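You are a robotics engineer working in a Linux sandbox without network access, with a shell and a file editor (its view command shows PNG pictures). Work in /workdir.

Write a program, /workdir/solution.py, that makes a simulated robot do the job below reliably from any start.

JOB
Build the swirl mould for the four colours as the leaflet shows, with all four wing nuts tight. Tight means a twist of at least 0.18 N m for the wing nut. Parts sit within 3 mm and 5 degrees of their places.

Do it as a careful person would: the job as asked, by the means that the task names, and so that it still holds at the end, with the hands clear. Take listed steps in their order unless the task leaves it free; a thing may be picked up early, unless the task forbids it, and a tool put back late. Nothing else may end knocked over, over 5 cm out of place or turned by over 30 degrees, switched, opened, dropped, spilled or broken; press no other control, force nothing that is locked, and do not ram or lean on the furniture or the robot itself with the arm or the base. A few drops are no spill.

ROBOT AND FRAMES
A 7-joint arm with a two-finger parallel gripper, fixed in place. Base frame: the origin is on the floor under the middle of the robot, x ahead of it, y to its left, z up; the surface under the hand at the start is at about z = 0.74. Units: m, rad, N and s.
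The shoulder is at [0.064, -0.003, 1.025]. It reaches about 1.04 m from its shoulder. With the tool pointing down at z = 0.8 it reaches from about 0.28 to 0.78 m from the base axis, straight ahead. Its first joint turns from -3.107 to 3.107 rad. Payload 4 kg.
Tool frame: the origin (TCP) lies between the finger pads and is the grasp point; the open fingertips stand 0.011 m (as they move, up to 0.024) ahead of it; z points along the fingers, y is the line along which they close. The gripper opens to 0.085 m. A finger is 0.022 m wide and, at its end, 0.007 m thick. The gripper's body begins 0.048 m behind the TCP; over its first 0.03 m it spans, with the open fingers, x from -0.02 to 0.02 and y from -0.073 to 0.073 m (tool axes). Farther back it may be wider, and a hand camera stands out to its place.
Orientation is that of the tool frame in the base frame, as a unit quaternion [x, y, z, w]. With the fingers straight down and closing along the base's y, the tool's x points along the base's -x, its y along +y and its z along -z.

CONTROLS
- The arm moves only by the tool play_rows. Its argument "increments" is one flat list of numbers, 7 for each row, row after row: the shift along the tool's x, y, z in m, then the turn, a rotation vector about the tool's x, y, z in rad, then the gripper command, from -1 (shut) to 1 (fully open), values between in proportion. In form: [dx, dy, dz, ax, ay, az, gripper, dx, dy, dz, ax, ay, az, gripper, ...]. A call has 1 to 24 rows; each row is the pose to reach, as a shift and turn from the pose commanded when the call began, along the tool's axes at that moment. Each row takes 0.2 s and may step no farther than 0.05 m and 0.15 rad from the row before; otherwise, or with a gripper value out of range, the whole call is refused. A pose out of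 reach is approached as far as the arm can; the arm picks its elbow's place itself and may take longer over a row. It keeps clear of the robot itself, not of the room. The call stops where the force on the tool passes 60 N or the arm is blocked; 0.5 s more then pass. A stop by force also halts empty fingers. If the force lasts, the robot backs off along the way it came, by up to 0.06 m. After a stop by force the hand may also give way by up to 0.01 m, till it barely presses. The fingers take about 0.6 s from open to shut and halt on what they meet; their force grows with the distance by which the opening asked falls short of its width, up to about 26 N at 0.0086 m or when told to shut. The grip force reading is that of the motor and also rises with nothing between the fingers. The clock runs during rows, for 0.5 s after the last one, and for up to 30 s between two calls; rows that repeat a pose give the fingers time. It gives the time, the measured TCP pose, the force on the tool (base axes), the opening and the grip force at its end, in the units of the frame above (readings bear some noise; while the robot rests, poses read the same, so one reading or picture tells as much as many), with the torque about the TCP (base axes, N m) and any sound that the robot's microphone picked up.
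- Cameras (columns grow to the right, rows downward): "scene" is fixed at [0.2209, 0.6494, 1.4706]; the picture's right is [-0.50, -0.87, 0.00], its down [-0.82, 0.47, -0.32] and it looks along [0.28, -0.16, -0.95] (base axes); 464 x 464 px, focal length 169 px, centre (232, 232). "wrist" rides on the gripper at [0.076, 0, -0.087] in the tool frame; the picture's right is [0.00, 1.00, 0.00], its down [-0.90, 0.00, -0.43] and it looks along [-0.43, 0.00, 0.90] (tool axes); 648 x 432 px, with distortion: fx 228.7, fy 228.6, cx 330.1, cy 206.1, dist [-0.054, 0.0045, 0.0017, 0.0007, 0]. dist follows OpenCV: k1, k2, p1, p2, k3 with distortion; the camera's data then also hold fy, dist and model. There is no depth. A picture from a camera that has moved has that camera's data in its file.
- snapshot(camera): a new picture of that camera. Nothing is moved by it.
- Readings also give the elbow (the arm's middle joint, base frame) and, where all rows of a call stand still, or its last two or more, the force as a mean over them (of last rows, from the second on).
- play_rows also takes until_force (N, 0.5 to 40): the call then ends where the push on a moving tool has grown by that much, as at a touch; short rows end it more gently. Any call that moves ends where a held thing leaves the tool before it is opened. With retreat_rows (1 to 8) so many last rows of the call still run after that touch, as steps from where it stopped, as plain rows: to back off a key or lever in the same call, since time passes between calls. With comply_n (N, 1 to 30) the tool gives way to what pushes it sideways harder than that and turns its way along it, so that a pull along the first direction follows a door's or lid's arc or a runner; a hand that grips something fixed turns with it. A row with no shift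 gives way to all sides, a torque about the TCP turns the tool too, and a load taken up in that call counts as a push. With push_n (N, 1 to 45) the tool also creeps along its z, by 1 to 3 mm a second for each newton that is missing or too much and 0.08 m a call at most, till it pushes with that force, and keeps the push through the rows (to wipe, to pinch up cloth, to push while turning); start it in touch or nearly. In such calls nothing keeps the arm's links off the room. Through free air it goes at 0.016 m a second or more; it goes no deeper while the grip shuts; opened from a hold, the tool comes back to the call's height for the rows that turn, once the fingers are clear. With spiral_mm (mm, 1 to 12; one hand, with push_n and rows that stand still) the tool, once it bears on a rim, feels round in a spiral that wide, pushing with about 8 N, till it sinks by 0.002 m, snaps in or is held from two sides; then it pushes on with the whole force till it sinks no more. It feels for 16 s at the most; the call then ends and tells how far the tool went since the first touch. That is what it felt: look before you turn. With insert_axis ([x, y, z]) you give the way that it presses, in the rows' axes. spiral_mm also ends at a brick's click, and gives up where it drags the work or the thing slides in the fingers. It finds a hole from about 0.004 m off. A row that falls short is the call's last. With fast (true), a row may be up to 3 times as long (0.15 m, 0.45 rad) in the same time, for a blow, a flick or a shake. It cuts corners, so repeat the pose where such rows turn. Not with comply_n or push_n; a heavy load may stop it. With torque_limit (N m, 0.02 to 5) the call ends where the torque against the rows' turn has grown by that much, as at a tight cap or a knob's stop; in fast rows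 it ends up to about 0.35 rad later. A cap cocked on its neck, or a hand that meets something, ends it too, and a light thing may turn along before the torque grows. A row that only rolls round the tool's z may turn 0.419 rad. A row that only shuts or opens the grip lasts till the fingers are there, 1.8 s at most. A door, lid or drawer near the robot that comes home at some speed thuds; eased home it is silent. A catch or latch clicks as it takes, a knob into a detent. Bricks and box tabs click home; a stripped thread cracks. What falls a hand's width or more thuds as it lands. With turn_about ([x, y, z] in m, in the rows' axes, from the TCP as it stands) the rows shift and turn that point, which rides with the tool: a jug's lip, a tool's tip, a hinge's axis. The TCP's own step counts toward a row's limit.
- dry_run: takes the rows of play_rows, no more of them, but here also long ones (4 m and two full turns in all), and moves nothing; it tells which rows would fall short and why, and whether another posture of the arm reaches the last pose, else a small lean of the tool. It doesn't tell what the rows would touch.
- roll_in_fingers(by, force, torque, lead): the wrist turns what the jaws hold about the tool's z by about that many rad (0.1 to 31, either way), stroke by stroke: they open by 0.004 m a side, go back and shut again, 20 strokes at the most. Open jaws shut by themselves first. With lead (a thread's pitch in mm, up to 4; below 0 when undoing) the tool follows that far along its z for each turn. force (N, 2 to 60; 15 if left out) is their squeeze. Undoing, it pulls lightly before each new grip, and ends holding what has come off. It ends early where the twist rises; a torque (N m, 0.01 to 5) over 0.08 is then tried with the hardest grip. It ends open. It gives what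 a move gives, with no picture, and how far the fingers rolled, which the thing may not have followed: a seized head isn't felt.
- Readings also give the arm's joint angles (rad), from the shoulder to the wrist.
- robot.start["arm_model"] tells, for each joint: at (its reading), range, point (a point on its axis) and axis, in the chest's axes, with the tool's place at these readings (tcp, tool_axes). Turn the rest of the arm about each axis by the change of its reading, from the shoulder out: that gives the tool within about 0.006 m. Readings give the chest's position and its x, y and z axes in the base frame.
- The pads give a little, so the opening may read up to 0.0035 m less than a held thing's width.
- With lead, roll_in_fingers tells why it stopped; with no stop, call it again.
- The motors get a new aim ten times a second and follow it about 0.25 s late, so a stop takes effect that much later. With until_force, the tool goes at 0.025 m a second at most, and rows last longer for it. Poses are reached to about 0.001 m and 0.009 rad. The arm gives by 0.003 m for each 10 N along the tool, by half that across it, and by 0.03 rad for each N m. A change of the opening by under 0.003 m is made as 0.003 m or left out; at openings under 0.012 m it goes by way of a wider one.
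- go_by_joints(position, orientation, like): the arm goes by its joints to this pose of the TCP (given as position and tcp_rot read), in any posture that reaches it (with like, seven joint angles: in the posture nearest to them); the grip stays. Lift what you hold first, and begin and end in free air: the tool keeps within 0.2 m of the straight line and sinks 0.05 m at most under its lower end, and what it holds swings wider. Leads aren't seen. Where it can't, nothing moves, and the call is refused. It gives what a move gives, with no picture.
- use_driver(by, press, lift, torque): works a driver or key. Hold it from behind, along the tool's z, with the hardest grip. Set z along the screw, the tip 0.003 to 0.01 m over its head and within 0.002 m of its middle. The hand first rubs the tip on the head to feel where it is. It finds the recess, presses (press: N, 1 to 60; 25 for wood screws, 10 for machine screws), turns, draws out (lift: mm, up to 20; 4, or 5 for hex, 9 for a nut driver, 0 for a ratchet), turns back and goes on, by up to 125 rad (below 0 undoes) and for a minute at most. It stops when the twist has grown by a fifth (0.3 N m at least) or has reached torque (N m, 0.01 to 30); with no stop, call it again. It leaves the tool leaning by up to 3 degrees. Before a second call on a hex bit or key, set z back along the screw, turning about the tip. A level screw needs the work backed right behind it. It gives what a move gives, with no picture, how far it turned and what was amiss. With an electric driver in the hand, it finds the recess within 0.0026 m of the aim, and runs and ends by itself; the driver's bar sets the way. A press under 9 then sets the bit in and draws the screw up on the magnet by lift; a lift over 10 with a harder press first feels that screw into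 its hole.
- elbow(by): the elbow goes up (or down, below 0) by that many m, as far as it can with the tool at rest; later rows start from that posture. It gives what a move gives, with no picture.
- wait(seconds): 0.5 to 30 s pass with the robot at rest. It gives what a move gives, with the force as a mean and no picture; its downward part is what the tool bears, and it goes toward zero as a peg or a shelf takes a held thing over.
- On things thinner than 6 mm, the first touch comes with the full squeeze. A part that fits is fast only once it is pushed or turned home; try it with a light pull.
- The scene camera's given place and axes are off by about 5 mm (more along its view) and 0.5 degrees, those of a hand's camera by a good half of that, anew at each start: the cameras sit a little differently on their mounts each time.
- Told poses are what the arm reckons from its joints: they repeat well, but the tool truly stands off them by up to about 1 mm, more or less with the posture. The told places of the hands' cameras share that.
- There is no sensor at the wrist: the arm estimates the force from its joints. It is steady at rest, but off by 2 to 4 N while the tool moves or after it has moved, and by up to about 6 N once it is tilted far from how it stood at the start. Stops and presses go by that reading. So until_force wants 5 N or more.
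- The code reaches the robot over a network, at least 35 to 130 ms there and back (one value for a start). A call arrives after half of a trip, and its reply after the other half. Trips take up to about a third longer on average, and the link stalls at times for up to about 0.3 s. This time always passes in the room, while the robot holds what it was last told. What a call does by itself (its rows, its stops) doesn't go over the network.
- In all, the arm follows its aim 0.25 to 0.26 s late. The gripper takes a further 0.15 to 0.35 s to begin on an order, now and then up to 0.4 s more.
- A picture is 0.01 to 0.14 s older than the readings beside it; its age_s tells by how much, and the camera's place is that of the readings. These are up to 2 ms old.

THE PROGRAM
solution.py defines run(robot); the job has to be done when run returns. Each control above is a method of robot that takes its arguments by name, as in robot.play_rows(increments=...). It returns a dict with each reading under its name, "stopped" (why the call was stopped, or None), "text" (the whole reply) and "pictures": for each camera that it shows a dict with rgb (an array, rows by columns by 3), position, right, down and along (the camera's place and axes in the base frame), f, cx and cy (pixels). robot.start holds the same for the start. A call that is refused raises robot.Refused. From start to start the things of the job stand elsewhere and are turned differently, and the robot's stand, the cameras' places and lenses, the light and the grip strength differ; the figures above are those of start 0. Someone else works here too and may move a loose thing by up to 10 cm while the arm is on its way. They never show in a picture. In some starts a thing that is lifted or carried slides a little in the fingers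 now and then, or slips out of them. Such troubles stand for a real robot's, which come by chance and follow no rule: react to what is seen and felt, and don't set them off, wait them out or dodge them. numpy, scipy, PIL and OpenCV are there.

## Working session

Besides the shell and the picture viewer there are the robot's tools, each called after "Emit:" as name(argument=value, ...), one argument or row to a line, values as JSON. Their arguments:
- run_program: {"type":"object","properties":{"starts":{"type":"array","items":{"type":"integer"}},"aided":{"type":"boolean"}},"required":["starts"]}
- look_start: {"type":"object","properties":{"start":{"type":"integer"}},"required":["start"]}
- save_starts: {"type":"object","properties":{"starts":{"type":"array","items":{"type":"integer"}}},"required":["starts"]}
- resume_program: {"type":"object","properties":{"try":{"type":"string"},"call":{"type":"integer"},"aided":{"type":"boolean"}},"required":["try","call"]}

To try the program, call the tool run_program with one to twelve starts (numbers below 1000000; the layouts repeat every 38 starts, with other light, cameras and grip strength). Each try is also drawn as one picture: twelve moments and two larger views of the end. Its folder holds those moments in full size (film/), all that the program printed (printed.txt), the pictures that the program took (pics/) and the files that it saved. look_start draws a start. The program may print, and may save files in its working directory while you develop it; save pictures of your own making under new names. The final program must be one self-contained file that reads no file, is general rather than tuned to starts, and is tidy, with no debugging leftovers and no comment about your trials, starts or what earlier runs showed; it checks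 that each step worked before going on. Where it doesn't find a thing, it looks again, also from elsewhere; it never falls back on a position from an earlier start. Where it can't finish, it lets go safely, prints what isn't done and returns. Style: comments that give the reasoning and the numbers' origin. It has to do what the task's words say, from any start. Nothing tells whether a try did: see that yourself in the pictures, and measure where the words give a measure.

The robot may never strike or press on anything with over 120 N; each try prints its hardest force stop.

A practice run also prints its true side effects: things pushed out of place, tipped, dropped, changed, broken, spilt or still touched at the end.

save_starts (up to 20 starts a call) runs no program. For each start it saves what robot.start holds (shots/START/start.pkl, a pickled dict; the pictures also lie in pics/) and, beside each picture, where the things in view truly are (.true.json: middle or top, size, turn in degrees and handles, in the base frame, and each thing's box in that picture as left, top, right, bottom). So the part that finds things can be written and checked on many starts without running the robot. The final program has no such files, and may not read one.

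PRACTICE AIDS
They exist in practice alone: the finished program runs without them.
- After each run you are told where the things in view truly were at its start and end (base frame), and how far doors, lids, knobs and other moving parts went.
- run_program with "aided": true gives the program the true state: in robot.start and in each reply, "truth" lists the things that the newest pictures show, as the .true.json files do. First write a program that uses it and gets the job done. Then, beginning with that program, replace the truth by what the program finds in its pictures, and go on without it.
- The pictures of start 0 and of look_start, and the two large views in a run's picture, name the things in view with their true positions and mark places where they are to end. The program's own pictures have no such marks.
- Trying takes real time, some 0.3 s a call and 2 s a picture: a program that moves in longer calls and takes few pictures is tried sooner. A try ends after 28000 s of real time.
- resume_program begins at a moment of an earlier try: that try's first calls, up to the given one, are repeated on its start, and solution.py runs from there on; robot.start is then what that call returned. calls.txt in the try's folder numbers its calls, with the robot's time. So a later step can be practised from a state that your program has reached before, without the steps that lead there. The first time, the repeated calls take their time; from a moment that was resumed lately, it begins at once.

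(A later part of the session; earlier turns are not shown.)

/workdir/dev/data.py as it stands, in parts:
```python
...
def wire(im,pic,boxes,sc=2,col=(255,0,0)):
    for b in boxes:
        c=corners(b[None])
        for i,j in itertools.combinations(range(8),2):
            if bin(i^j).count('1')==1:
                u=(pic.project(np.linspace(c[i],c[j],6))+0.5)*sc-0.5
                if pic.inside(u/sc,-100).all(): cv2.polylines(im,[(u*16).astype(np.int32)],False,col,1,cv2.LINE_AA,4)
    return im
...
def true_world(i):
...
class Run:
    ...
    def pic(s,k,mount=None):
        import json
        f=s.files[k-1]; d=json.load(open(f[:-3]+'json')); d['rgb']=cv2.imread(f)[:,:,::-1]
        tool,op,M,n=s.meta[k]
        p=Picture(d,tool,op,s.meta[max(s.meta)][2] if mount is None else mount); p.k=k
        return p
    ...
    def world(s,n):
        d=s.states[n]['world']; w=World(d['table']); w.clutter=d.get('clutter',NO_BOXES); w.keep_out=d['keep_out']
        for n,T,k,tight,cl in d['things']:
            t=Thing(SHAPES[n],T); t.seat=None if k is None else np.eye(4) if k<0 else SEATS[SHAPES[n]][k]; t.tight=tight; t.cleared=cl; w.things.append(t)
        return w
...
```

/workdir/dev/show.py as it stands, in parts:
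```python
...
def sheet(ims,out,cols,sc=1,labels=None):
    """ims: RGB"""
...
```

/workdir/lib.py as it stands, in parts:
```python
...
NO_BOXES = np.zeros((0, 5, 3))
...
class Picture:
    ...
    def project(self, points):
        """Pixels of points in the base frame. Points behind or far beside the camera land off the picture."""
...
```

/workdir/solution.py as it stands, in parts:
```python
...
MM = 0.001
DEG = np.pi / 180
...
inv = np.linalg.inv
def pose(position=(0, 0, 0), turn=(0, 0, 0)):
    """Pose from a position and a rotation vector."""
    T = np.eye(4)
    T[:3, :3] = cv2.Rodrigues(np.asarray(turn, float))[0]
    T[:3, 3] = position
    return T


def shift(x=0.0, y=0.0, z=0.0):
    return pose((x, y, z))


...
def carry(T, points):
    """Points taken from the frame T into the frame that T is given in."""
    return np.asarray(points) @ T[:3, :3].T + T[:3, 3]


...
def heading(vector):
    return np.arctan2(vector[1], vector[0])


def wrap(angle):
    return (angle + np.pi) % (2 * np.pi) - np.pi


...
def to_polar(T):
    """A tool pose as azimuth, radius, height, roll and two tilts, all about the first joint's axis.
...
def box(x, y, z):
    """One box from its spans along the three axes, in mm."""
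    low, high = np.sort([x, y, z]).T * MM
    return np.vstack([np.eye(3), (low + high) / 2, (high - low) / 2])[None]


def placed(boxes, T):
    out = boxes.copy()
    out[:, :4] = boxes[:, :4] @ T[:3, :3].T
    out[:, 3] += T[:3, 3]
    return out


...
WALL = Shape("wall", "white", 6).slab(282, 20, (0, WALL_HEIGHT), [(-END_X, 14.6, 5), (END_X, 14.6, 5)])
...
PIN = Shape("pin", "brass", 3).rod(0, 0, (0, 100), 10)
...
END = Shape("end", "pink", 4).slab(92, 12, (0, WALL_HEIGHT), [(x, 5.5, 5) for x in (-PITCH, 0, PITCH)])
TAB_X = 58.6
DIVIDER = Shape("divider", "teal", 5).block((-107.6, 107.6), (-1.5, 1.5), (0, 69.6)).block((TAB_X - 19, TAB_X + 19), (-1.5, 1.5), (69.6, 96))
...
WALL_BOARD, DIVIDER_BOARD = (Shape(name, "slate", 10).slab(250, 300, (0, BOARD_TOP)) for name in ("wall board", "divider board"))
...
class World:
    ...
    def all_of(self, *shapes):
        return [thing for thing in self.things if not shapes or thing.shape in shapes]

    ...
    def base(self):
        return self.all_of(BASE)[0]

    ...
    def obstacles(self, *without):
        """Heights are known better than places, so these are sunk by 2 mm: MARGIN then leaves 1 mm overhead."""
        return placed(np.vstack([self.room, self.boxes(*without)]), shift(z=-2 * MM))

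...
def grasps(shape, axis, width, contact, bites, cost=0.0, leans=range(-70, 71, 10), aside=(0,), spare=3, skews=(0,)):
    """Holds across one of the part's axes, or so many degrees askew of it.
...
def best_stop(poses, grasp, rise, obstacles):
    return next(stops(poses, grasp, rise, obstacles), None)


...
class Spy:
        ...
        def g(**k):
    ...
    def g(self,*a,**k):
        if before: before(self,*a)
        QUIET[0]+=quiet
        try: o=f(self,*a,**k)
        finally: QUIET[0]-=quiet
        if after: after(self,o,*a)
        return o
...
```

```bash
cd /workdir; cat dev/t_drops.py; cat dev/data.py; cat dev/show.py; cat dev/sub.py; cat dev/dropsim.py | head -60
```

```text
from dropsim import *
from collections import Counter
C=pickle.load(open('/workdir/data/drops.pkl','rb'))
def case(k):
    i,d,j=C[k]; w=World(d['table']); w.clutter=d['clutter']; w.keep_out=d['keep_out']
    for n,T,q,tight,cl in d['things']:
        t=Thing(SHAPES[n],T); t.seat=None if q is None else np.eye(4) if q<0 else SEATS[SHAPES[n]][q]; t.tight=tight; t.cleared=cl; w.things.append(t)
    return w,w.things[j]
def chain(w,t,n=5):
    out=[]; seats=open_seats(w,t.shape) if due(w) is t.shape else []
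    for _ in range(n):
        for choice in (None,odd_grasps(t.shape)):
            H=holds_for(t.shape,t.pose,w.obstacles(t),choice)
            if any(best_fitting(w,t,H,s) for s in seats): return out+['Fit' if choice else 'fit']
            m=H and best_set_down(w,t,H,free_spots(w,t))
            if m: break
        if not m:
            sh=best_shove(w,t,np.random.default_rng(0))
            if not sh: return out+['NOMOVE' if H else 'NOHOLD']
            d=sh[1][:3,3]-sh[0][:3,3]; t.pose=settle_pose(t.shape,moved(t.pose,d-6*MM*unit(d)),w.boxes(t),np.random.default_rng(0)); out.append('shove'); continue
        out.append('Set' if choice else 'set'); t.pose=m.leave.part
        if not seats: return out
        if t.pose[2,2]>0.85: t.pose=resting(t.shape,pose(t.pose[:3,3],(0,0,heading(t.pose[:3,0]))),corners(t.boxes)[:,2].min())
    return out+['LOOP']
def one(k):
    w,t=case(k); m=middle(t.shape,t.pose); l=carry(inv(w.base.pose),m)
    where='mould' if clearance(t.boxes,np.vstack([x.boxes for x in w.built()]))<0.003 else 'else'
    return k,t.shape.name,where,' '.join(chain(w,t))
if __name__=='__main__':
    from multiprocessing import Pool
    with Pool(2) as p: R=p.map(one,[int(a) for a in sys.argv[1:]] or range(len(C)),4)
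    pickle.dump(R,open('/workdir/data/drops_out.pkl','wb'))
    for s in SEATS:
        for where in ('else','mould'): print(s.name,where,dict(Counter(r[3] for r in R if r[1]==s.name and r[2]==where).most_common()))
import sys,pickle; sys.path.insert(0,'/workdir'); sys.path.insert(0,'/workdir/dev')
from lib import *
import lib
from show import sheet
np.set_printoptions(suppress=True,linewidth=200,precision=3)
KIND={'mould base':BASE,'brass pin':PIN,'long mould wall':WALL,'slotted mould end':END,'divider':DIVIDER,'spacer comb':COMB,'clamp bar':BAR,'wing nut':NUT,'divider board':DIVIDER_BOARD,'mould wall board':WALL_BOARD,'swirl mould leaflet':LEAFLET}
def true_pose(t):
    s=KIND[t['name']]; T=pose(t['centre'],(0,0,t['yaw']*DEG))
    if s is BAR: T=T@turn_z(np.pi/2)
    if s is LEAFLET: return at_height(T,0.74)@shift(0,-0.0965,0.003)@turn_x(55*DEG)
    if t['tilt']>45: T=T@turn_x(np.pi/2)
    return T@shift(z=-t['size'][2]/2)
def tcp_of(r): return pose(r['position'],Rotation.from_quat(r['tcp_rot']).as_rotvec())
def load(i):
    d=pickle.load(open(f'/workdir/data/s{i}.pkl','rb'))
    M=inv(tcp_of(d['start']))@camera_place(d['start']['pictures']['wrist'])
    pics=[Picture(x['pic'],tcp_of(x['reply']),x['reply']['opening'],M) for x in d['data']]
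    th=[(KIND[t['name']],true_pose(t),t) for t in d['truth'] if t['name'] in KIND]
    return pics,th,M,d
def draw(pic,items,others=None,sc=2,col=(255,255,0)):
    im=cv2.resize(pic.rgb,None,fx=sc,fy=sc,interpolation=cv2.INTER_CUBIC).clip(0,255).astype(np.uint8)
    for k,it in enumerate(items):
        s,T=it[:2]
        o=np.vstack([NO_BOXES]+[placed(x[0].boxes,x[1]) for j,x in enumerate(items) if j!=k])
        P,_=seen_edges(s,T,pic,o)
        for u in (pic.project(carry(T,P))+0.5)*sc-0.5: cv2.circle(im,(int(u[0]*16),int(u[1]*16)),12,col,-1,cv2.LINE_AA,4)
    return im
def wire(im,pic,boxes,sc=2,col=(255,0,0)):
    for b in boxes:
        c=corners(b[None])
        for i,j in itertools.combinations(range(8),2):
            if bin(i^j).count('1')==1:
                u=(pic.project(np.linspace(c[i],c[j],6))+0.5)*sc-0.5
                if pic.inside(u/sc,-100).all(): cv2.polylines(im,[(u*16).astype(np.int32)],False,col,1,cv2.LINE_AA,4)
    return im
def things(i):
    import json
    th={}
    for c in ('scene','wrist'):
        for t in json.load(open(f'/workdir/shots/{i}/pics/000_{c}.true.json'))['things']:
            th[(t['name'],tuple(t['centre']))]=t
    return [(KIND[t['name']],true_pose(t),t) for t in th.values() if t['name'] in KIND]
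COL={'base':(150,150,160),'wall':(255,255,255),'pin':(255,200,0),'end':(255,100,160),'divider':(0,200,200),'comb':(120,90,60),'bar':(200,200,255),'nut':(255,60,60),'leaflet':(200,200,120)}
def topview(items,extra=(),sc=500,x0=-0.25,y0=-0.55,n=1.5):
    im=np.zeros((int(n*sc),int(n*sc),3),np.uint8)
    px=lambda P:(np.c_[(y0+n-P[:,1])*sc,(x0+n-P[:,0])*sc]*16).astype(np.int32)
    cv2.circle(im,tuple(int(v) for v in px(SHOULDER[None])[0]),int(0.70*sc*16),(0,90,0),1,cv2.LINE_AA,4)
    for boxes,col in [(placed(it[0].boxes,it[1]),COL.get(it[0].name,(70,90,130))) for it in items]+list(extra):
        for b in boxes: cv2.polylines(im,[cv2.convexHull(px(corners(b[None])))],True,col,1,cv2.LINE_AA,4)
    return im
def table_from_scene(st):
    sc=st['pictures']['scene']
    p=Picture(sc,np.eye(4),0.085,camera_place(sc))
    xs=np.arange(-0.8,1.5,0.005); X,Y=np.meshgrid(xs,xs)
    px=p.project(np.dstack([X,Y,0*X+TABLE])); o=sample(p.rgb,px)*p.inside(px)[...,None]
    l=np.log(o+4); a=l[...,0]-l[...,1]; b=l[...,1]-l[...,2]
    m=((a>0.08)&(a<0.6)&(b>0.15)&(b<0.75)).astype(np.uint8)
    m=cv2.morphologyEx(m,cv2.MORPH_OPEN,np.ones((5,5)))
    n,lab,stt,c=cv2.connectedComponentsWithStats(cv2.dilate(m,np.ones((9,9))))
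    k=1+np.argmax(stt[1:,4])
    pts=np.c_[X[(lab==k)&(m>0)],Y[(lab==k)&(m>0)]].astype(np.float32)
    r=cv2.minAreaRect(pts); ang=round(r[2]%90/45)%2*45*DEG
    u=np.array([np.cos(ang),np.sin(ang)]); v=np.array([-u[1],u[0]])
    far=np.percentile(pts@u,99.8); right=np.percentile(pts@v,0.3)
    return pose((*((far-0.4)*u+(right+0.66)*v),TABLE),(0,0,ang)),np.array([0.4,0.66])
def true_world(i):
    import os
    st=pickle.load(open(f'/workdir/shots/{i}/start.pkl','rb'))
    w=World(table_from_scene(st)[0]); th=things(i)
    if os.path.exists(f'/workdir/data/w{i}.pkl'): w.table,c,_=pickle.load(open(f'/workdir/data/w{i}.pkl','rb')); w.clutter=np.vstack([NO_BOXES]+[placed(box((-12,12),(-12,12),(0,30)),pose(p)) for p in c[::4]])
    if os.path.exists(f'/workdir/data/s{i}.pkl'):
        for x in load(i)[1]:
            if not any(y[0] is x[0] and np.linalg.norm(np.subtract(x[2]['centre'],y[2]['centre']))<0.004 for y in th): th.append(x)
    w.things=[Thing(s,T) for s,T,t in th]
    def frame(P,Q):
        P=np.array(P)*MM; Q=np.array(Q); a=heading(Q[1]-Q[0])-heading(P[1]-P[0])
        T=turn_z(a); return moved(T,(*(Q.mean(0)[:2]-carry(T,(*P.mean(0),0))[:2]),TABLE))
    side=lambda t:t.pose[:3,3]@w.table[:3,1]; depth=lambda t:t.pose[:3,3]@w.table[:3,0]
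    if not w.all_of(WALL_BOARD): w.things.append(Thing(WALL_BOARD,frame([(35,-75),(35,75)],[t.pose[:3,3] for t in sorted(w.all_of(END),key=depth)])))
    if not w.all_of(DIVIDER_BOARD): w.things.append(Thing(DIVIDER_BOARD,frame([(103,0),(27,0)],[t.pose[:3,3] for t in sorted(w.all_of(DIVIDER),key=side)[::2]])))
    if not w.all_of(LEAFLET): w.things.append(Thing(LEAFLET,w.table@shift(0.07,0.05)@turn_z(-np.pi/2)@shift(z=0.003)@turn_x(55*DEG)))
    w.base.seat=np.eye(4)
    return w
SHAPES={s.name:s for s in KIND.values()}; SHAPES['grooves']=WALL.grooves
class Run:
    def __init__(s,name):
        import glob
        s.dir=f'/workdir/runs/{name}'; s.files=sorted(glob.glob(s.dir+'/pics/*_wrist.png'),key=lambda f:int(f.split('/')[-1].split('_')[0])); s.meta={}; s.fits=[]; s.states={}; s.truth={}
        f=open(s.dir+'/fits.pkl','rb')
        try:
            while 1:
                r=pickle.load(f)
                if r[0]=='pic': s.meta[r[1]]=r[2:6]; s.truth[r[1]]=r[6] if len(r)>6 else []
                elif r[0]=='state': s.states[r[1]]=dict(r[3],tag=r[2])
                else:
                    sh=SHAPES[r[2]] if isinstance(r[2],str) else Shape('mould','grey',0)
                    if sh.name=='mould': sh.edges,sh.radii,sh.boxes=[x.astype(float) for x in r[2]]; sh.cores=sh.boxes
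                    s.fits.append(dict(k=r[1][0],ks=r[1],shape=sh,T=r[3],others=r[4].astype(float),spread=r[5],axes=r[6],search=r[7],out=r[8],support=r[9]))
        except EOFError: pass
        s.files=s.files[len(s.files)-len(s.meta):]
    def pic(s,k,mount=None):
        import json
        f=s.files[k-1]; d=json.load(open(f[:-3]+'json')); d['rgb']=cv2.imread(f)[:,:,::-1]
        tool,op,M,n=s.meta[k]
        p=Picture(d,tool,op,s.meta[max(s.meta)][2] if mount is None else mount); p.k=k
        return p
    def between(s,a,b): return [k for k,m in s.meta.items() if a<m[3]<=b]
    def world(s,n):
        d=s.states[n]['world']; w=World(d['table']); w.clutter=d.get('clutter',NO_BOXES); w.keep_out=d['keep_out']
        for n,T,k,tight,cl in d['things']:
            t=Thing(SHAPES[n],T); t.seat=None if k is None else np.eye(4) if k<0 else SEATS[SHAPES[n]][k]; t.tight=tight; t.cleared=cl; w.things.append(t)
        return w
    def show(s,k,sc=2,key='out'):
        p=s.pic(k); im=cv2.resize(p.rgb,None,fx=sc,fy=sc,interpolation=cv2.INTER_CUBIC).clip(0,255).astype(np.uint8)
        for f in s.fits:
            if k in f['ks']: dots(im,p,f['shape'],f[key],f['others'],sc,(0,255,255) if f['shape'].name=='mould' else (255,255,0))
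        return im
def dots(im,p,shape,T,others,sc,col):
    P,_=seen_edges(shape,T,p,others)
    for u in (p.project(carry(T,P))+0.5)*sc-0.5: cv2.circle(im,(int(u[0]*16),int(u[1]*16)),14,col,-1,cv2.LINE_AA,4)
    return im
import cv2,numpy as np,os
def sheet(ims,out,cols,sc=1,labels=None):
    """ims: RGB"""
    if os.path.exists(out): os.remove(out)
    ims=[np.clip(i,0,255).astype(np.uint8) for i in ims]; ims=[np.dstack([i]*3) if i.ndim==2 else i[:,:,::-1] for i in ims]
    ims=[cv2.resize(i,None,fx=sc,fy=sc,interpolation=cv2.INTER_AREA if sc<1 else cv2.INTER_CUBIC) for i in ims]
    h=max(i.shape[0] for i in ims); w=max(i.shape[1] for i in ims)
    ims=[np.ascontiguousarray(np.pad(i,((0,h-i.shape[0]),(0,w-i.shape[1]),(0,0)))) for i in ims]
    for i,l in zip(ims,labels or []): cv2.putText(i,str(l),(4,h-6),0,0.5,(0,255,255),1)
    while len(ims)%cols: ims.append(ims[0]*0)
    cv2.imwrite(out,np.vstack([np.hstack(ims[i:i+cols]) for i in range(0,len(ims),cols)]))
def sub(path,*pairs):
    path='/workdir/'+path; s=open(path).read()
    for a,b in zip(pairs[::2],pairs[1::2]):
        assert s.count(a)==1,(path,a,s.count(a))
        s=s.replace(a,b)
    open(path,'w').write(s)
def cut(path,start,end,new):
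    path='/workdir/'+path; s=open(path).read(); a=s.index(start); b=s.index(end,a) if end else len(s)
    open(path,'w').write(s[:a]+new+s[b:])
# plausible resting poses of parts dropped on their way, for testing the planner
from sim import *
import copy,os
def settle_pose(shape,T,others,rng):
    others=np.vstack([box((-2000,2000),(-2000,2000),(600,740)),others]); C=corners(shape.boxes); cm=shape.boxes[0,3] if shape is not COMB else middle(shape,np.eye(4))
    ok=lambda T:clearance(placed(shape.boxes,T),others,0.002)>=0
    while not ok(T): T=moved(T,0.005*UP)
    def fall(T,s):
        while s>0.0002:
            if ok(moved(T,-s*UP)): T=moved(T,-s*UP)
            else: s/=2
        return T
    T=fall(T,0.008); near=others[[clearance(b[None],placed(shape.boxes,T),0.2)<0.12 for b in others]]; others=near; fails=0
    while fails<120:
        a=rng.choice([0.15,0.05,0.015]); c=carry(T,cm)
        k=rng.normal(size=3)*(1,1,0.3)*a if rng.random()<0.6 else T[:3,rng.integers(3)]*rng.normal()*a
        p=carry(T,C[rng.integers(len(C))]*rng.random()**0.3+0*cm) if rng.random()<0.7 else c
        N=moved(pose(p,k)@pose(-p)@T,rng.normal(size=3)*(1,1,0.5)*a*0.01)
        dz=carry(N,cm)[2]-c[2]
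        if dz<-1e-5 and ok(N): T=fall(N,0.001); fails=0 if dz<-1e-4 else fails+1
        else: fails+=1
    return T
class Drop(Exception): pass
class Dropper(Fake):
    def put(s,leave,rise,tag):
        t,m=s.held,s.m; B=leave.part@m.grasp.pose
        rows=route(s.at,moved(B,rise*UP),np.vstack([hand(m.grasp.width),placed(t.shape.boxes,inv(m.grasp.pose))]),s.world.obstacles(t))
        if rows and not(t.shape is NUT and s.rng.random()<0.6):
            for _ in range(2):
                i=s.rng.integers(4,len(rows)); T=rows[i]@inv(m.grasp.pose)
                if np.linalg.norm((T-t.pose)[:2,3])<0.03: continue
                T=moved(about_middle(t.shape,T,s.rng.normal(size=3)*0.15),s.rng.normal(size=3)*(1,1,0)*(0.03 if t.shape in(NUT,PIN) else 0.012))
                if s.rng.random()<0.6: T=about_middle(t.shape,T,T[:3,0]*s.rng.choice([-1,1])*s.rng.uniform(0.4,1.5))
                w=s.world; P=settle_pose(t.shape,T,w.boxes(t),s.rng)
                s.cases.append((dict(table=w.table,clutter=w.clutter,keep_out=w.keep_out,things=[(x.shape.name,P if x is t else x.pose,None if x.seat is None else (-1 if x.shape is BASE else [q is x.seat for q in SEATS[x.shape]].index(True)),x.tight,x.cleared) for x in w.things]),w.things.index(t)))
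        super().put(leave,rise,tag)
def make(i):
    f=Dropper(true_world(i)); f.rng=np.random.default_rng(i); f.cases=[]
    try:
        for _ in range(40):
            if not f.step(): break
    except Trouble: pass
    return [(i,*c) for c in f.cases]
if __name__=='__main__':
    from multiprocessing import Pool
    with Pool(2) as p: C=sum(p.map(make,[0,1,2,3,4,5,6,7,8,9,10,12,13,17,18,22],1),[])
    pickle.dump(C,open('/workdir/data/drops.pkl','wb')); print(len(C))
```

```bash
cd /workdir; cat src/40_vision.py; ls runs | tail -30; cat /tmp/dv.txt; grep -n "on_holders" -r . --include=*.py | head
```

```text
# ---------------------------------------------------------------------------
# Seeing: pictures from the hand camera, and the fit of a shape's edges to them.
# ---------------------------------------------------------------------------


def sample(image, pixels, how=cv2.INTER_LINEAR):
    """Values of an image at a two-dimensional array of (column, row) pairs."""
    return cv2.remap(image, pixels.astype(np.float32), None, how, borderMode=cv2.BORDER_REPLICATE)


class Picture:
    def __init__(self, data, tool, opening, mount):
        self.rgb = np.asarray(data["rgb"], np.float32)
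        self.focal = np.array([data["f"], data.get("fy", data["f"])])
        self.centre = np.array([data["cx"], data["cy"]]) - 0.5  # told from the first pixel's corner
        self.distortion = data.get("dist", np.zeros(5))
        self.tool, self.opening = tool, opening
        self.hand = placed(np.vstack([fingers(opening), BODY]), self.tool)
        self.set_mount(mount)

    def set_mount(self, mount):
        self.place = self.tool @ mount
        self.eye = self.place[:3, 3]

    def project(self, points):
        """Pixels of points in the base frame. Points behind or far beside the camera land off the picture."""
        local = (points - self.eye) @ self.place[:3, :3]
        x, y = np.moveaxis(np.clip(local[..., :2] / np.maximum(local[..., 2:], 1e-3), -2.2, 2.2), -1, 0)
        k1, k2, p1, p2 = self.distortion[:4]
        square = x * x + y * y
        radial = 1 + square * (k1 + k2 * square)
        bent = np.stack([x * radial + 2 * p1 * x * y + p2 * (square + 2 * x * x),
                         y * radial + 2 * p2 * x * y + p1 * (square + 2 * y * y)], axis=-1)
        return bent * self.focal + self.centre

    def inside(self, pixels, margin=3):
        rows, columns = self.rgb.shape[:2]
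        return np.all((pixels > margin) & (pixels < (columns - 1 - margin, rows - 1 - margin)), axis=-1)


def camera_place(data):
    axes = np.c_[data["right"], data["down"], data["along"]]
    return pose(data["position"], Rotation.from_matrix(axes).as_rotvec())


def seen_edges(shape, T, picture, others):
    """Points and tangents, in the shape's frame, of the edges that the picture should show."""
    points, tangents, one, other = shape.edges.transpose(1, 0, 2)
    sight = unit(carry(inv(T), picture.eye) - points)
    sideways = np.cross(tangents, sight)
    points = points + shape.radii[:, None] * unit(sideways)
    # A face seen at under 3 degrees, or an edge seen end on, gives no line of its own.
    keep = (np.maximum((one * sight).sum(1), (other * sight).sum(1)) > 0.05) | (shape.radii != 0)
    keep &= (np.linalg.norm(sideways, axis=1) > 0.2) & picture.inside(picture.project(carry(T, points)))
    boxes = np.vstack([placed(shape.cores, T), others, NO_BOXES if shape.name == "pads" else picture.hand])
    lifted = points + 1.5 * MM * sight
    keep[keep] = ~hidden(carry(T, lifted[keep]), picture.eye, boxes)
    return points[keep], tangents[keep]


PROFILE_STEP = 0.25  # px


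class Trace:
    """One picture's contrast across a shape's edges, and how each edge moves as the shape does."""

    def __init__(self, picture, points, tangents, frame, reach):
        self.pixels = picture.project(points)
        along = unit(picture.project(points + 0.1 * MM * tangents) - self.pixels)
        self.across = along[:, ::-1] * (1, -1)
        moves = picture.project(points + 0.1 * MM * np.eye(3)[:, None]) - self.pixels
        self.pull = (moves * self.across).sum(2).T / (0.1 * MM)
        self.points = points
        self.rates = self.rates_in(frame)
        self.offsets = np.arange(-reach, reach + 1e-6, PROFILE_STEP)
        taps = np.arange(-reach - 0.5, reach + 0.5 + 1e-6, PROFILE_STEP)
        line = self.pixels[:, None] + taps[:, None] * self.across[:, None]
        profile = sum(sample(picture.rgb, line + k * along[:, None], cv2.INTER_CUBIC) for k in (-1, 0, 1)) / 3
        change = np.linalg.norm(profile[:, 4:] - profile[:, :-4], axis=2)
        # Contrast is taken against the brightness, so that dark parts count too.
        self.contrast = change / (profile[:, 2:-2].mean(2) + 40)
        self.change = change

    def rates_in(self, frame):
        """Pixels that each edge moves for a shift along, or a turn about, the axes of a frame."""
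        axes = frame[:3, :3]
        return np.hstack([self.pull @ axes, np.cross(self.points - frame[:3, 3], self.pull) @ axes])

    def peaks(self):
        """Offset of the edge nearest to each sample, in px, and its contrast."""
        rows = np.arange(len(self.change))
        last = len(self.offsets) - 2
        at = np.argmax(self.change * np.exp(-0.5 * (self.offsets / self.offsets[-1]) ** 2), axis=1).clip(1, last)
        for _ in range(3):
            at = (at + np.argmax(self.change[rows[:, None], at[:, None] + (-1, 0, 1)], axis=1) - 1).clip(1, last)
        before, top, after = self.change[rows[:, None], at[:, None] + (-1, 0, 1)].T
        fine = np.clip(0.5 * (before - after) / np.minimum(before - 2 * top + after, -1e-6), -1, 1)
        return self.offsets[at] + PROFILE_STEP * fine, self.contrast[rows, at] * (top >= np.maximum(before, after))


Fit = namedtuple("Fit", "pose support count")
FAINT = 0.09  # contrast of an edge that is just told from the grain


def settle(lines, change, spread):
    """One step of least squares. Faint edges and those far from the model count little."""
    rates = np.vstack([line.rates for line in lines]) * spread
    offsets, contrast = np.hstack([line.peaks() for line in lines])
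    weighted = rates.T * contrast**2 / (contrast**2 + FAINT**2) / (1 + (offsets / (0.3 * lines[0].offsets[-1])) ** 2)
    return change + spread * np.linalg.solve(weighted @ rates + np.eye(len(spread)), weighted @ offsets - change / spread)


def best_change(lines, spread):
    """The change, within the spread, that brings most contrast under the edges: a narrowing random search."""
    rates = np.vstack([line.rates for line in lines])
    contrast = np.vstack([line.contrast for line in lines])
    some = slice(None, None, len(rates) // 500 + 1)
    rates, merit = rates[some], (contrast / (contrast + 2 * FAINT))[some]
    merit[:, [0, -1]] = 0
    rows, middle = np.arange(len(rates)), merit.shape[1] // 2
    random = np.random.default_rng(0)
    best = np.zeros((1, len(spread)))
    for scale in (1.0, 0.4, 0.15):
        trials = np.vstack([best, random.normal(best[random.integers(len(best), size=1200)], scale)])
        at = np.rint((trials * spread) @ rates.T / PROFILE_STEP + middle).astype(int).clip(0, 2 * middle)
        best = trials[np.argsort(0.002 * (trials**2).sum(1) - merit[rows, at].mean(1))[:12]]
    return best[0] * spread


def fit(shape, T, pictures, others, spread, frame=None, search=6):
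    """Lays the shape's edges on the pictures, starting from the pose T.

    spread holds how far T may be off: three shifts and three turns in the given frame, or else
    about the shape's middle. A search over that range, up to `search` px, picks the right lines; least squares
    then settles on them. support is the share of the expected edges that were found in place.
    """
    spread = np.asarray(spread, float)
    if frame is None:
        frame = pose(carry(T, corners(shape.boxes).mean(0)))
    seen = [(picture, *seen_edges(shape, T, picture, others)) for picture in pictures]
    seen = [entry for entry in seen if len(entry[1]) >= 6]
    if not seen:
        return Fit(T, 0.0, 0)

    def posed(change):
        return frame @ pose(change[:3], change[3:]) @ inv(frame) @ T

    def traces(change, reach):
        now = posed(change)
        return [Trace(picture, carry(now, points), tangents @ now[:3, :3].T, frame, reach)
                for picture, points, tangents in seen]

    change = best_change(traces(np.zeros(6), search), spread) if search else np.zeros(6)
    for reach in (2.5, 1.75, 1.5):
        change = settle(traces(change, reach), change, spread)
    lines = traces(change, 1.5)
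    offsets, contrast = np.hstack([line.peaks() for line in lines])
    return Fit(posed(settle(lines, change, spread)), np.mean((np.abs(offsets) < 0.8) & (contrast > FAINT)), len(offsets))


def calibrate(pictures, mount, base):
    """The camera's true place on the hand, from pictures taken with open jaws.

    The finger pads fix where it sits. The base, which lies flat and stays put from one picture to
    the next, fixes how it is turned. The unknowns are six for the mount and six for the base.
    """
    shape = pads(np.mean([picture.opening for picture in pictures]))

    def traces(change, reach, with_base):
        lines = []
        for picture in pictures:
            picture.set_mount(mount @ pose(change[:3], change[3:6]))
            for target, T in [(shape, picture.tool), (BASE, base @ pose(change[6:9], change[9:]))][:1 + with_base]:
                points, tangents = seen_edges(target, T, picture, NO_BOXES)
                if len(points) > 20:
                    lines.append(Trace(picture, carry(T, points), tangents @ T[:3, :3].T, T, reach))
                    lines[-1].rates = np.hstack([-lines[-1].rates_in(picture.place), (target is BASE) * lines[-1].rates])
        return lines

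    change = best_change(traces(np.zeros(12), 22, False), np.array([3 * MM] * 3 + [0] * 9))
    change += best_change(traces(change, 6, True), np.array([0.3 * MM] * 3 + [0.3 * DEG] * 3 + [3 * MM, 3 * MM, 0, 0, 0, 0.5 * DEG]))
    spread = np.array([4 * MM] * 3 + [0.4 * DEG] * 3 + [5 * MM, 5 * MM, 0.5 * MM, 0.03 * DEG, 0.03 * DEG, 1 * DEG])
    for reach in (2.5, 2.5, 1.75, 1.5, 1.5):
        change = settle(traces(change, reach, True), change, spread)
    return mount @ pose(change[:3], change[3:6])


020_start0
021_start0
022_start38
022_start39
022_start40
022_start48
023_start41
023_start49
023_start52
023_start55
024_start41
024_start49
024_start52
024_start55
025_start1
025_start3
025_start5
025_start8
026_start58
026_start59
026_start61
026_start62
027_start15
027_start16
027_start25
027_start26
027_start27
027_start29
027_start30
027_start32
14 15 16 17 18 19 45 46 47 48 49 50 70 71 72 73 74 75 102 103 104 105 106 107 127 128 129 130 131 154 155 156 157 158 159 177 178 179 180 181 182 212 213 214 215 216 217 237 238 239 240 241 261 262 263 264 265 266 290 291 292 293 294 295 313 314 315 316 317 318 343 344 345 346 347 348 371 372 373 374 375 376 400 401 402 403 404 405 423 424 425 426 427 428
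./dev/tmp3.py:6:        O=on_holders(w,t)
./runs/026_start61/solution.py:1328:def on_holders(world, thing):
./runs/026_start61/solution.py:1350:    for poses, goals in itertools.chain([(on_holders(world, thing), [])] if shape is DIVIDER else [], rests):
./runs/027_start30/solution.py:1351:def on_holders(world, thing):
./runs/027_start30/solution.py:1373:    for poses, goals in itertools.chain([(on_holders(world, thing), [])] if shape is DIVIDER else [], rests):
./runs/027_start26/solution.py:1351:def on_holders(world, thing):
./runs/027_start26/solution.py:1373:    for poses, goals in itertools.chain([(on_holders(world, thing), [])] if shape is DIVIDER else [], rests):
./runs/027_start16/solution.py:1351:def on_holders(world, thing):
./runs/027_start16/solution.py:1373:    for poses, goals in itertools.chain([(on_holders(world, thing), [])] if shape is DIVIDER else [], rests):
./runs/027_start29/solution.py:1351:def on_holders(world, thing):
```

```bash
cd /workdir; sed -n 1351,1385p runs/027_start29/solution.py; cat > dev/t_slots.py <<'E'
from data import *
for i in range(38):
    w=true_world(i); B=w.all_of(DIVIDER_BOARD)[0]
    loc=sorted([np.round(carry(inv(B.pose),t.pose[:3,3])/MM,1).tolist() for t in w.all_of(DIVIDER)])
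    w.things=[t for t in w.things if t.shape is not DIVIDER and t.shape not in (WALL,END,PIN)]
    obs=np.vstack([w.obstacles(),placed(placed(box((-145,145),(-66,66),(0,116)),w.base.pose),shift(z=-0.002))])
    az,r=to_polar(B.pose@shift(0.065))[:2]
    slots=np.array([B.pose@pose((x*MM,0,8*MM),(0,0,a*DEG)) for x in (27,65,103) for a in (90,-90)])
    res={}
    for lean in (90,80,70,60,50,40):
        G=grasps(DIVIDER,"x",38,(TAB_X,0,83),(3,),0,(-lean,lean))
        res[lean]=''.join(sorted(('T' if g.pose[2,0]>0 else 'u') for g in G if best_stop(slots,g,0.03,obs)))
    print(i,f'r={r:.2f} normal-vs-radial {wrap(heading(B.pose[:3,0])-az)/DEG:.0f}',res,loc if i<8 else '')
E
cd dev; OMP_NUM_THREADS=1 python t_slots.py
```

```text
def on_holders(world, thing):
    """Poses of a divider that lies across its board's holders, where there is room under its tab."""
    poses = [resting(DIVIDER, board.pose @ shift(x * MM, y * MM) @ turn_z(yaw * DEG) @ turn_x(tilt * DEG) @ shift(z=-35 * MM), TABLE + 26 * MM)
             for board in world.all_of(DIVIDER_BOARD)
             for x, y, yaw, tilt in itertools.product((46, 84), (-30, 0, 30), (-90, 90), (-90, 90))]
    others = world.boxes(thing, *world.all_of(DIVIDER_BOARD))
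    return [T for T in poses if clearance(placed(DIVIDER.boxes, T), others) > 1.5 * MM]


def best_set_down(world, thing, holds, spots, urgent=False):
    """A move to a free spot that stands the part up or, failing that, rests it so that the next move can stand or fit it.

    If it is urgent that the part leaves its place, any rest will do.
    """
    shape, obstacles = thing.shape, np.vstack([world.obstacles(thing), world.keep_out[-1:]])
    standing = [[T for tilt in TILTS.get(shape, (0,)) for T in set_down_poses(world, thing, spot, turn_x(tilt * DEG))]
                for spot in spots]
    for goals in standing:
        move = best_move(shape, holds, goals, PULL_OUT, obstacles)
        if move:
            return move
    rests = ((set_down_poses(world, thing, spot, rest), goals) for rest in RESTS[shape] for spot, goals in zip(spots, standing))
    for poses, goals in itertools.chain([(on_holders(world, thing), [])] if shape is DIVIDER else [], rests):
        while move := best_move(shape, holds, poses, PULL_OUT, obstacles):
            then = holds_for(shape, move.leave.part, obstacles)
            if (urgent or best_move(shape, then, goals, PULL_OUT, obstacles)
                    or any(best_fitting(world, thing, then, seat) for seat in open_seats(world, shape))):
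                return move
            poses = [T for T in poses if np.any(np.greater(gap(nearest_like(shape, T, move.leave.part), move.leave.part), (0.05, 20 * DEG)))]
    return None


SHOVE_RUN_UP, SHOVE_RISE = 7 * MM, 0.05


0 r=0.62 normal-vs-radial -55 {90: '', 80: 'T', 70: 'TTu', 60: 'TTuu', 50: 'TTuu', 40: 'TTuu'} [[26.9, 0.0, 8.0], [65.1, 0.0, 8.0], [103.2, 0.0, 8.0]]
1 r=0.63 normal-vs-radial -61 {90: 'T', 80: 'T', 70: 'TTu', 60: 'TTuu', 50: 'TTuu', 40: 'TTuu'} [[26.8, 0.0, 8.0], [65.0, 0.0, 8.0], [103.2, 0.0, 8.0]]
2 r=0.61 normal-vs-radial -48 {90: '', 80: '', 70: 'TTu', 60: 'TTuu', 50: 'TTuu', 40: 'TTuu'} [[26.9, 0.0, 8.0], [65.1, 0.0, 8.0], [102.5, 0.7, 8.0]]
3 r=0.65 normal-vs-radial -51 {90: '', 80: 'T', 70: 'TTu', 60: 'TTuu', 50: 'TTuu', 40: 'TTuu'} [[26.9, 0.0, 8.0], [65.1, 0.0, 8.0], [103.2, 0.0, 8.0]]
4 r=0.66 normal-vs-radial -57 {90: 'T', 80: 'T', 70: 'TTu', 60: 'TTuu', 50: 'TTuu', 40: 'TTuu'} [[27.6, -0.7, 8.0], [65.1, 0.0, 8.0], [103.2, 0.0, 8.0]]
5 r=0.68 normal-vs-radial -59 {90: 'T', 80: 'T', 70: 'TTu', 60: 'TTuu', 50: 'TTuu', 40: 'TTuu'} [[27.0, 0.0, 8.0], [65.0, 0.0, 8.0], [103.0, 0.0, 8.0]]
6 r=0.69 normal-vs-radial -54 {90: 'T', 80: 'T', 70: 'TTu', 60: 'TTuu', 50: 'TTuu', 40: 'TTuu'} [[26.9, 0.0, 8.0], [65.1, 0.0, 8.0], [103.2, 0.0, 8.0]]
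7 r=0.69 normal-vs-radial -55 {90: 'T', 80: 'T', 70: 'TTu', 60: 'TTuu', 50: 'TTuu', 40: 'TTuu'} [[26.8, 0.0, 8.0], [65.7, 0.0, 8.0], [103.2, 0.0, 8.0]]
8 r=0.63 normal-vs-radial -61 {90: 'T', 80: 'T', 70: 'TTu', 60: 'TTuu', 50: 'TTuu', 40: 'TTuu'} 
9 r=0.59 normal-vs-radial -60 {90: '', 80: '', 70: 'TT', 60: 'TTuu', 50: 'TTuu', 40: 'TTuu'} 
10 r=0.65 normal-vs-radial -51 {90: '', 80: 'T', 70: 'TTu', 60: 'TTuu', 50: 'TTuu', 40: 'TTuu'} 
11 r=0.68 normal-vs-radial -51 {90: 'T', 80: 'T', 70: 'TTu', 60: 'TTuu', 50: 'TTuu', 40: 'TTuu'} 
12 r=0.68 normal-vs-radial -42 {90: '', 80: '', 70: 'TTuu', 60: 'TTuu', 50: 'TTuu', 40: 'TTuu'} 
13 r=0.59 normal-vs-radial -41 {90: '', 80: '', 70: 'Tu', 60: 'TTuu', 50: 'TTuu', 40: 'TTuu'} 
14 r=0.71 normal-vs-radial -58 {90: '', 80: '', 70: 'TTuu', 60: 'TTuu', 50: 'TTuu', 40: 'TTuu'} 
15 r=0.63 normal-vs-radial -61 {90: 'T', 80: 'T', 70: 'TTu', 60: 'TTuu', 50: 'TTuu', 40: 'TTuu'} 
16 r=0.58 normal-vs-radial -52 {90: '', 80: '', 70: 'T', 60: 'TTuu', 50: 'TTuu', 40: 'TTuu'} 
17 r=0.71 normal-vs-radial -45 {90: '', 80: '', 70: 'TTu', 60: 'TTuu', 50: 'TTuu', 40: 'TTuu'} 
18 r=0.65 normal-vs-radial -51 {90: '', 80: 'T', 70: 'TT', 60: 'TTuu', 50: 'TTuu', 40: 'TTuu'} 
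19 r=0.72 normal-vs-radial -45 {90: '', 80: '', 70: 'TTuu', 60: 'TTuu', 50: 'TTuu', 40: 'TTuu'} 
20 r=0.62 normal-vs-radial -47 {90: '', 80: '', 70: 'TTu', 60: 'TTuu', 50: 'TTuu', 40: 'TTuu'} 
21 r=0.58 normal-vs-radial -52 {90: '', 80: '', 70: 'T', 60: 'TTuu', 50: 'TTuu', 40: 'TTuu'} 
22 r=0.58 normal-vs-radial -52 {90: '', 80: '', 70: 'Tu', 60: 'TTuu', 50: 'TTuu', 40: 'TTuu'} 
23 r=0.70 normal-vs-radial -48 {90: 'T', 80: 'T', 70: 'TTu', 60: 'TTuu', 50: 'TTuu', 40: 'TTuu'} 
24 r=0.56 normal-vs-radial -44 {90: 'T', 80: '', 70: 'Tu', 60: 'Tuu', 50: 'TTuu', 40: 'TTuu'} 
25 r=0.58 normal-vs-radial -52 {90: '', 80: '', 70: 'T', 60: 'TTuu', 50: 'TTuu', 40: 'TTuu'} 
26 r=0.66 normal-vs-radial -57 {90: 'T', 80: 'T', 70: 'TTu', 60: 'TTuu', 50: 'TTuu', 40: 'TTuu'} 
27 r=0.61 normal-vs-radial -48 {90: '', 80: '', 70: 'TTu', 60: 'TTuu', 50: 'TTuu', 40: 'TTuu'} 
28 r=0.64 normal-vs-radial -45 {90: '', 80: '', 70: 'TTu', 60: 'TTuu', 50: 'TTuu', 40: 'TTuu'} 
29 r=0.65 normal-vs-radial -51 {90: '', 80: 'T', 70: 'TTu', 60: 'TTuu', 50: 'TTuu', 40: 'TTuu'} 
30 r=0.66 normal-vs-radial -57 {90: '', 80: '', 70: 'TT', 60: 'TTuu', 50: 'TTuu', 40: 'TTuu'} 
31 r=0.72 normal-vs-radial -50 {90: '', 80: '', 70: 'TTuu', 60: 'TTuu', 50: 'TTuu', 40: 'TTuu'} 
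32 r=0.69 normal-vs-radial -49 {90: 'T', 80: 'T', 70: 'TTu', 60: 'TTuu', 50: 'TTuu', 40: 'TTuu'} 
33 r=0.68 normal-vs-radial -42 {90: '', 80: '', 70: 'TTu', 60: 'TTuu', 50: 'TTuu', 40: 'TTuu'} 
34 r=0.69 normal-vs-radial -54 {90: '', 80: '', 70: 'TTu', 60: 'TTuu', 50: 'TTuu', 40: 'TTuu'} 
35 r=0.62 normal-vs-radial -55 {90: '', 80: '', 70: 'TTu', 60: 'TTuu', 50: 'TTuu', 40: 'TTuu'} 
36 r=0.60 normal-vs-radial -56 {90: '', 80: '', 70: 'TTu', 60: 'TTuu', 50: 'TTuu', 40: 'TTuu'} 
37 r=0.63 normal-vs-radial -38 {90: '', 80: '', 70: 'Tuu', 60: 'TTuu', 50: 'TTuu', 40: 'TTuu'} 
```

```bash
cd /workdir; grep -n "^===" runs/027_start29/log.txt | sed -n 1,200p | grep -n -i "divider\|ROUND\|TROUBLE\|STEP" | cut -c1-170 | sed -n 18,70p; cat > dev/tmp.py <<'E'
from data import *
ims=[]
for name in ('027_start29','027_start15','027_start32'):
    r=Run(name); n=max(r.states); w=r.world(n); B=w.all_of(DIVIDER_BOARD)[0]
    best=[]
    for k,m in r.meta.items():
        eye=(m[0]@m[2]); 
        for x,y in itertools.product((27,65,103),(-70,70)):
            p=carry(B.pose,(x*MM,y*MM,0.02)); l=carry(inv(eye),p)
            if l[2]>0 and abs(l[0]/l[2])<1.1 and abs(l[1]/l[2])<0.7: best.append((np.linalg.norm(l),k,p))
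    best.sort(key=lambda b:b[0]); ks=[]
    for d,k,p in best:
        if k not in ks and len(ks)<4:
            ks.append(k); pic=r.pic(k); u=pic.project(p).astype(int)
            im=wire(cv2.resize(pic.rgb,None,fx=4,fy=4,interpolation=cv2.INTER_CUBIC).clip(0,255).astype(np.uint8),pic,NO_BOXES,4)
            x0,y0=np.clip(u-(50,50),0,(548,332))*4
            ims.append(im[y0:y0+400,x0:x0+400]*1.3)
sheet(ims,'/workdir/v.png',4)
E
cd dev; OMP_NUM_THREADS=1 python tmp.py
```

```text
50:512:=== TROUBLE the arm did not get where it should (stopped in row 1: the held thing left the tool; the commanded pose is now the measured one)
52:517:=== ROUND call 313
54:549:=== STEP call 343 t=680.6 built 6
58:578:=== STEP call 362 t=749.8 built 6
61:634:=== STEP call 386 t=784.8 built 7
62:642:=== holds divider 98 err=[-0.1, -0.6, 0.0] tilt 0/0 yaw -135.0/-135.0
63:643:=== take divider lean 0 0 w 0.038 open 0.06 0.06 cost 0.0
64:686:=== TROUBLE the arm did not get where it should (it fell short)
66:689:=== ROUND call 414
68:724:=== STEP call 447 t=876.3 built 7
69:803:=== TROUBLE the arm did not get where it should (it fell short)
71:806:=== ROUND call 478
73:840:=== STEP call 510 t=965.8 built 7
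74:848:=== TROUBLE the divider had to be put down
76:851:=== ROUND call 518
78:881:=== STEP call 546 t=1052.8 built 7
79:891:=== into seat divider 0
80:892:=== STEP call 551 t=1084.6 built 7
81:900:=== holds divider 59 err=[0.6, 0.1, 0.0] tilt 0/0 yaw 45.0/45.0
82:901:=== take divider lean 10 10 w 0.038 open 0.06 0.06 cost 0.33
83:964:=== STEP call 581 t=1129.2 built 8
84:971:=== holds divider 70 err=[0.5, 0.3, 0.0] tilt 0/0 yaw 45.0/45.0
85:972:=== take divider lean 10 10 w 0.038 open 0.06 0.06 cost 0.12
86:1017:=== STEP call 604 t=1169.5 built 9
87:1026:=== holds divider 17 err=[0.3, -0.7, -0.7] tilt 88/87 yaw -96.0/-95.6
88:1027:=== holds divider 6 err=[0.3, -0.7, -0.7] tilt 88/87 yaw -96.0/-95.6
89:1028:=== shove divider [126.8, 685.4, 768.9] [167.2, 66.6, -0.0] [-23. -22.   0.]
90:1034:=== STEP call 616 t=1198.3 built 9
91:1042:=== holds divider 28 err=[-0.4, -0.7, 0.1] tilt 88/87 yaw -91.0/-90.8
92:1043:=== holds divider 6 err=[-0.4, -0.7, 0.1] tilt 88/87 yaw -91.0/-90.8
93:1044:=== shove divider [72.0, 758.8, 772.0] [-117.2, -115.7, -20.7] [ -0. -32.   0.]
94:1050:=== STEP call 627 t=1226.2 built 9
95:1057:=== holds divider 23 err=[-0.3, -0.8, -0.2] tilt 88/87 yaw -91.0/-90.9
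96:1058:=== holds divider 6 err=[-0.3, -0.8, -0.2] tilt 88/87 yaw -91.0/-90.9
97:1059:=== shove divider [113.2, 681.4, 769.4] [167.2, 66.6, -0.0] [-23. -22.   0.]
98:1065:=== STEP call 637 t=1250.4 built 9
99:1072:=== holds divider 25 err=[0.6, -0.7, -0.2] tilt 88/88 yaw -83.0/-83.4
100:1073:=== holds divider 6 err=[0.6, -0.7, -0.2] tilt 88/88 yaw -83.0/-83.4
101:1074:=== shove divider [95.2, 678.7, 769.4] [163.7, 74.9, -0.0] [-21. -24.   0.]
102:1081:=== STEP call 648 t=1279.2 built 9
103:1088:=== holds divider 18 err=[-0.1, -1.2, -0.8] tilt 89/88 yaw -74.0/-74.1
104:1089:=== holds divider 8 err=[-0.1, -1.2, -0.8] tilt 89/88 yaw -74.0/-74.1
105:1090:=== shove divider [81.1, 660.3, 768.9] [167.2, 66.6, -0.0] [-23. -22.   0.]
```

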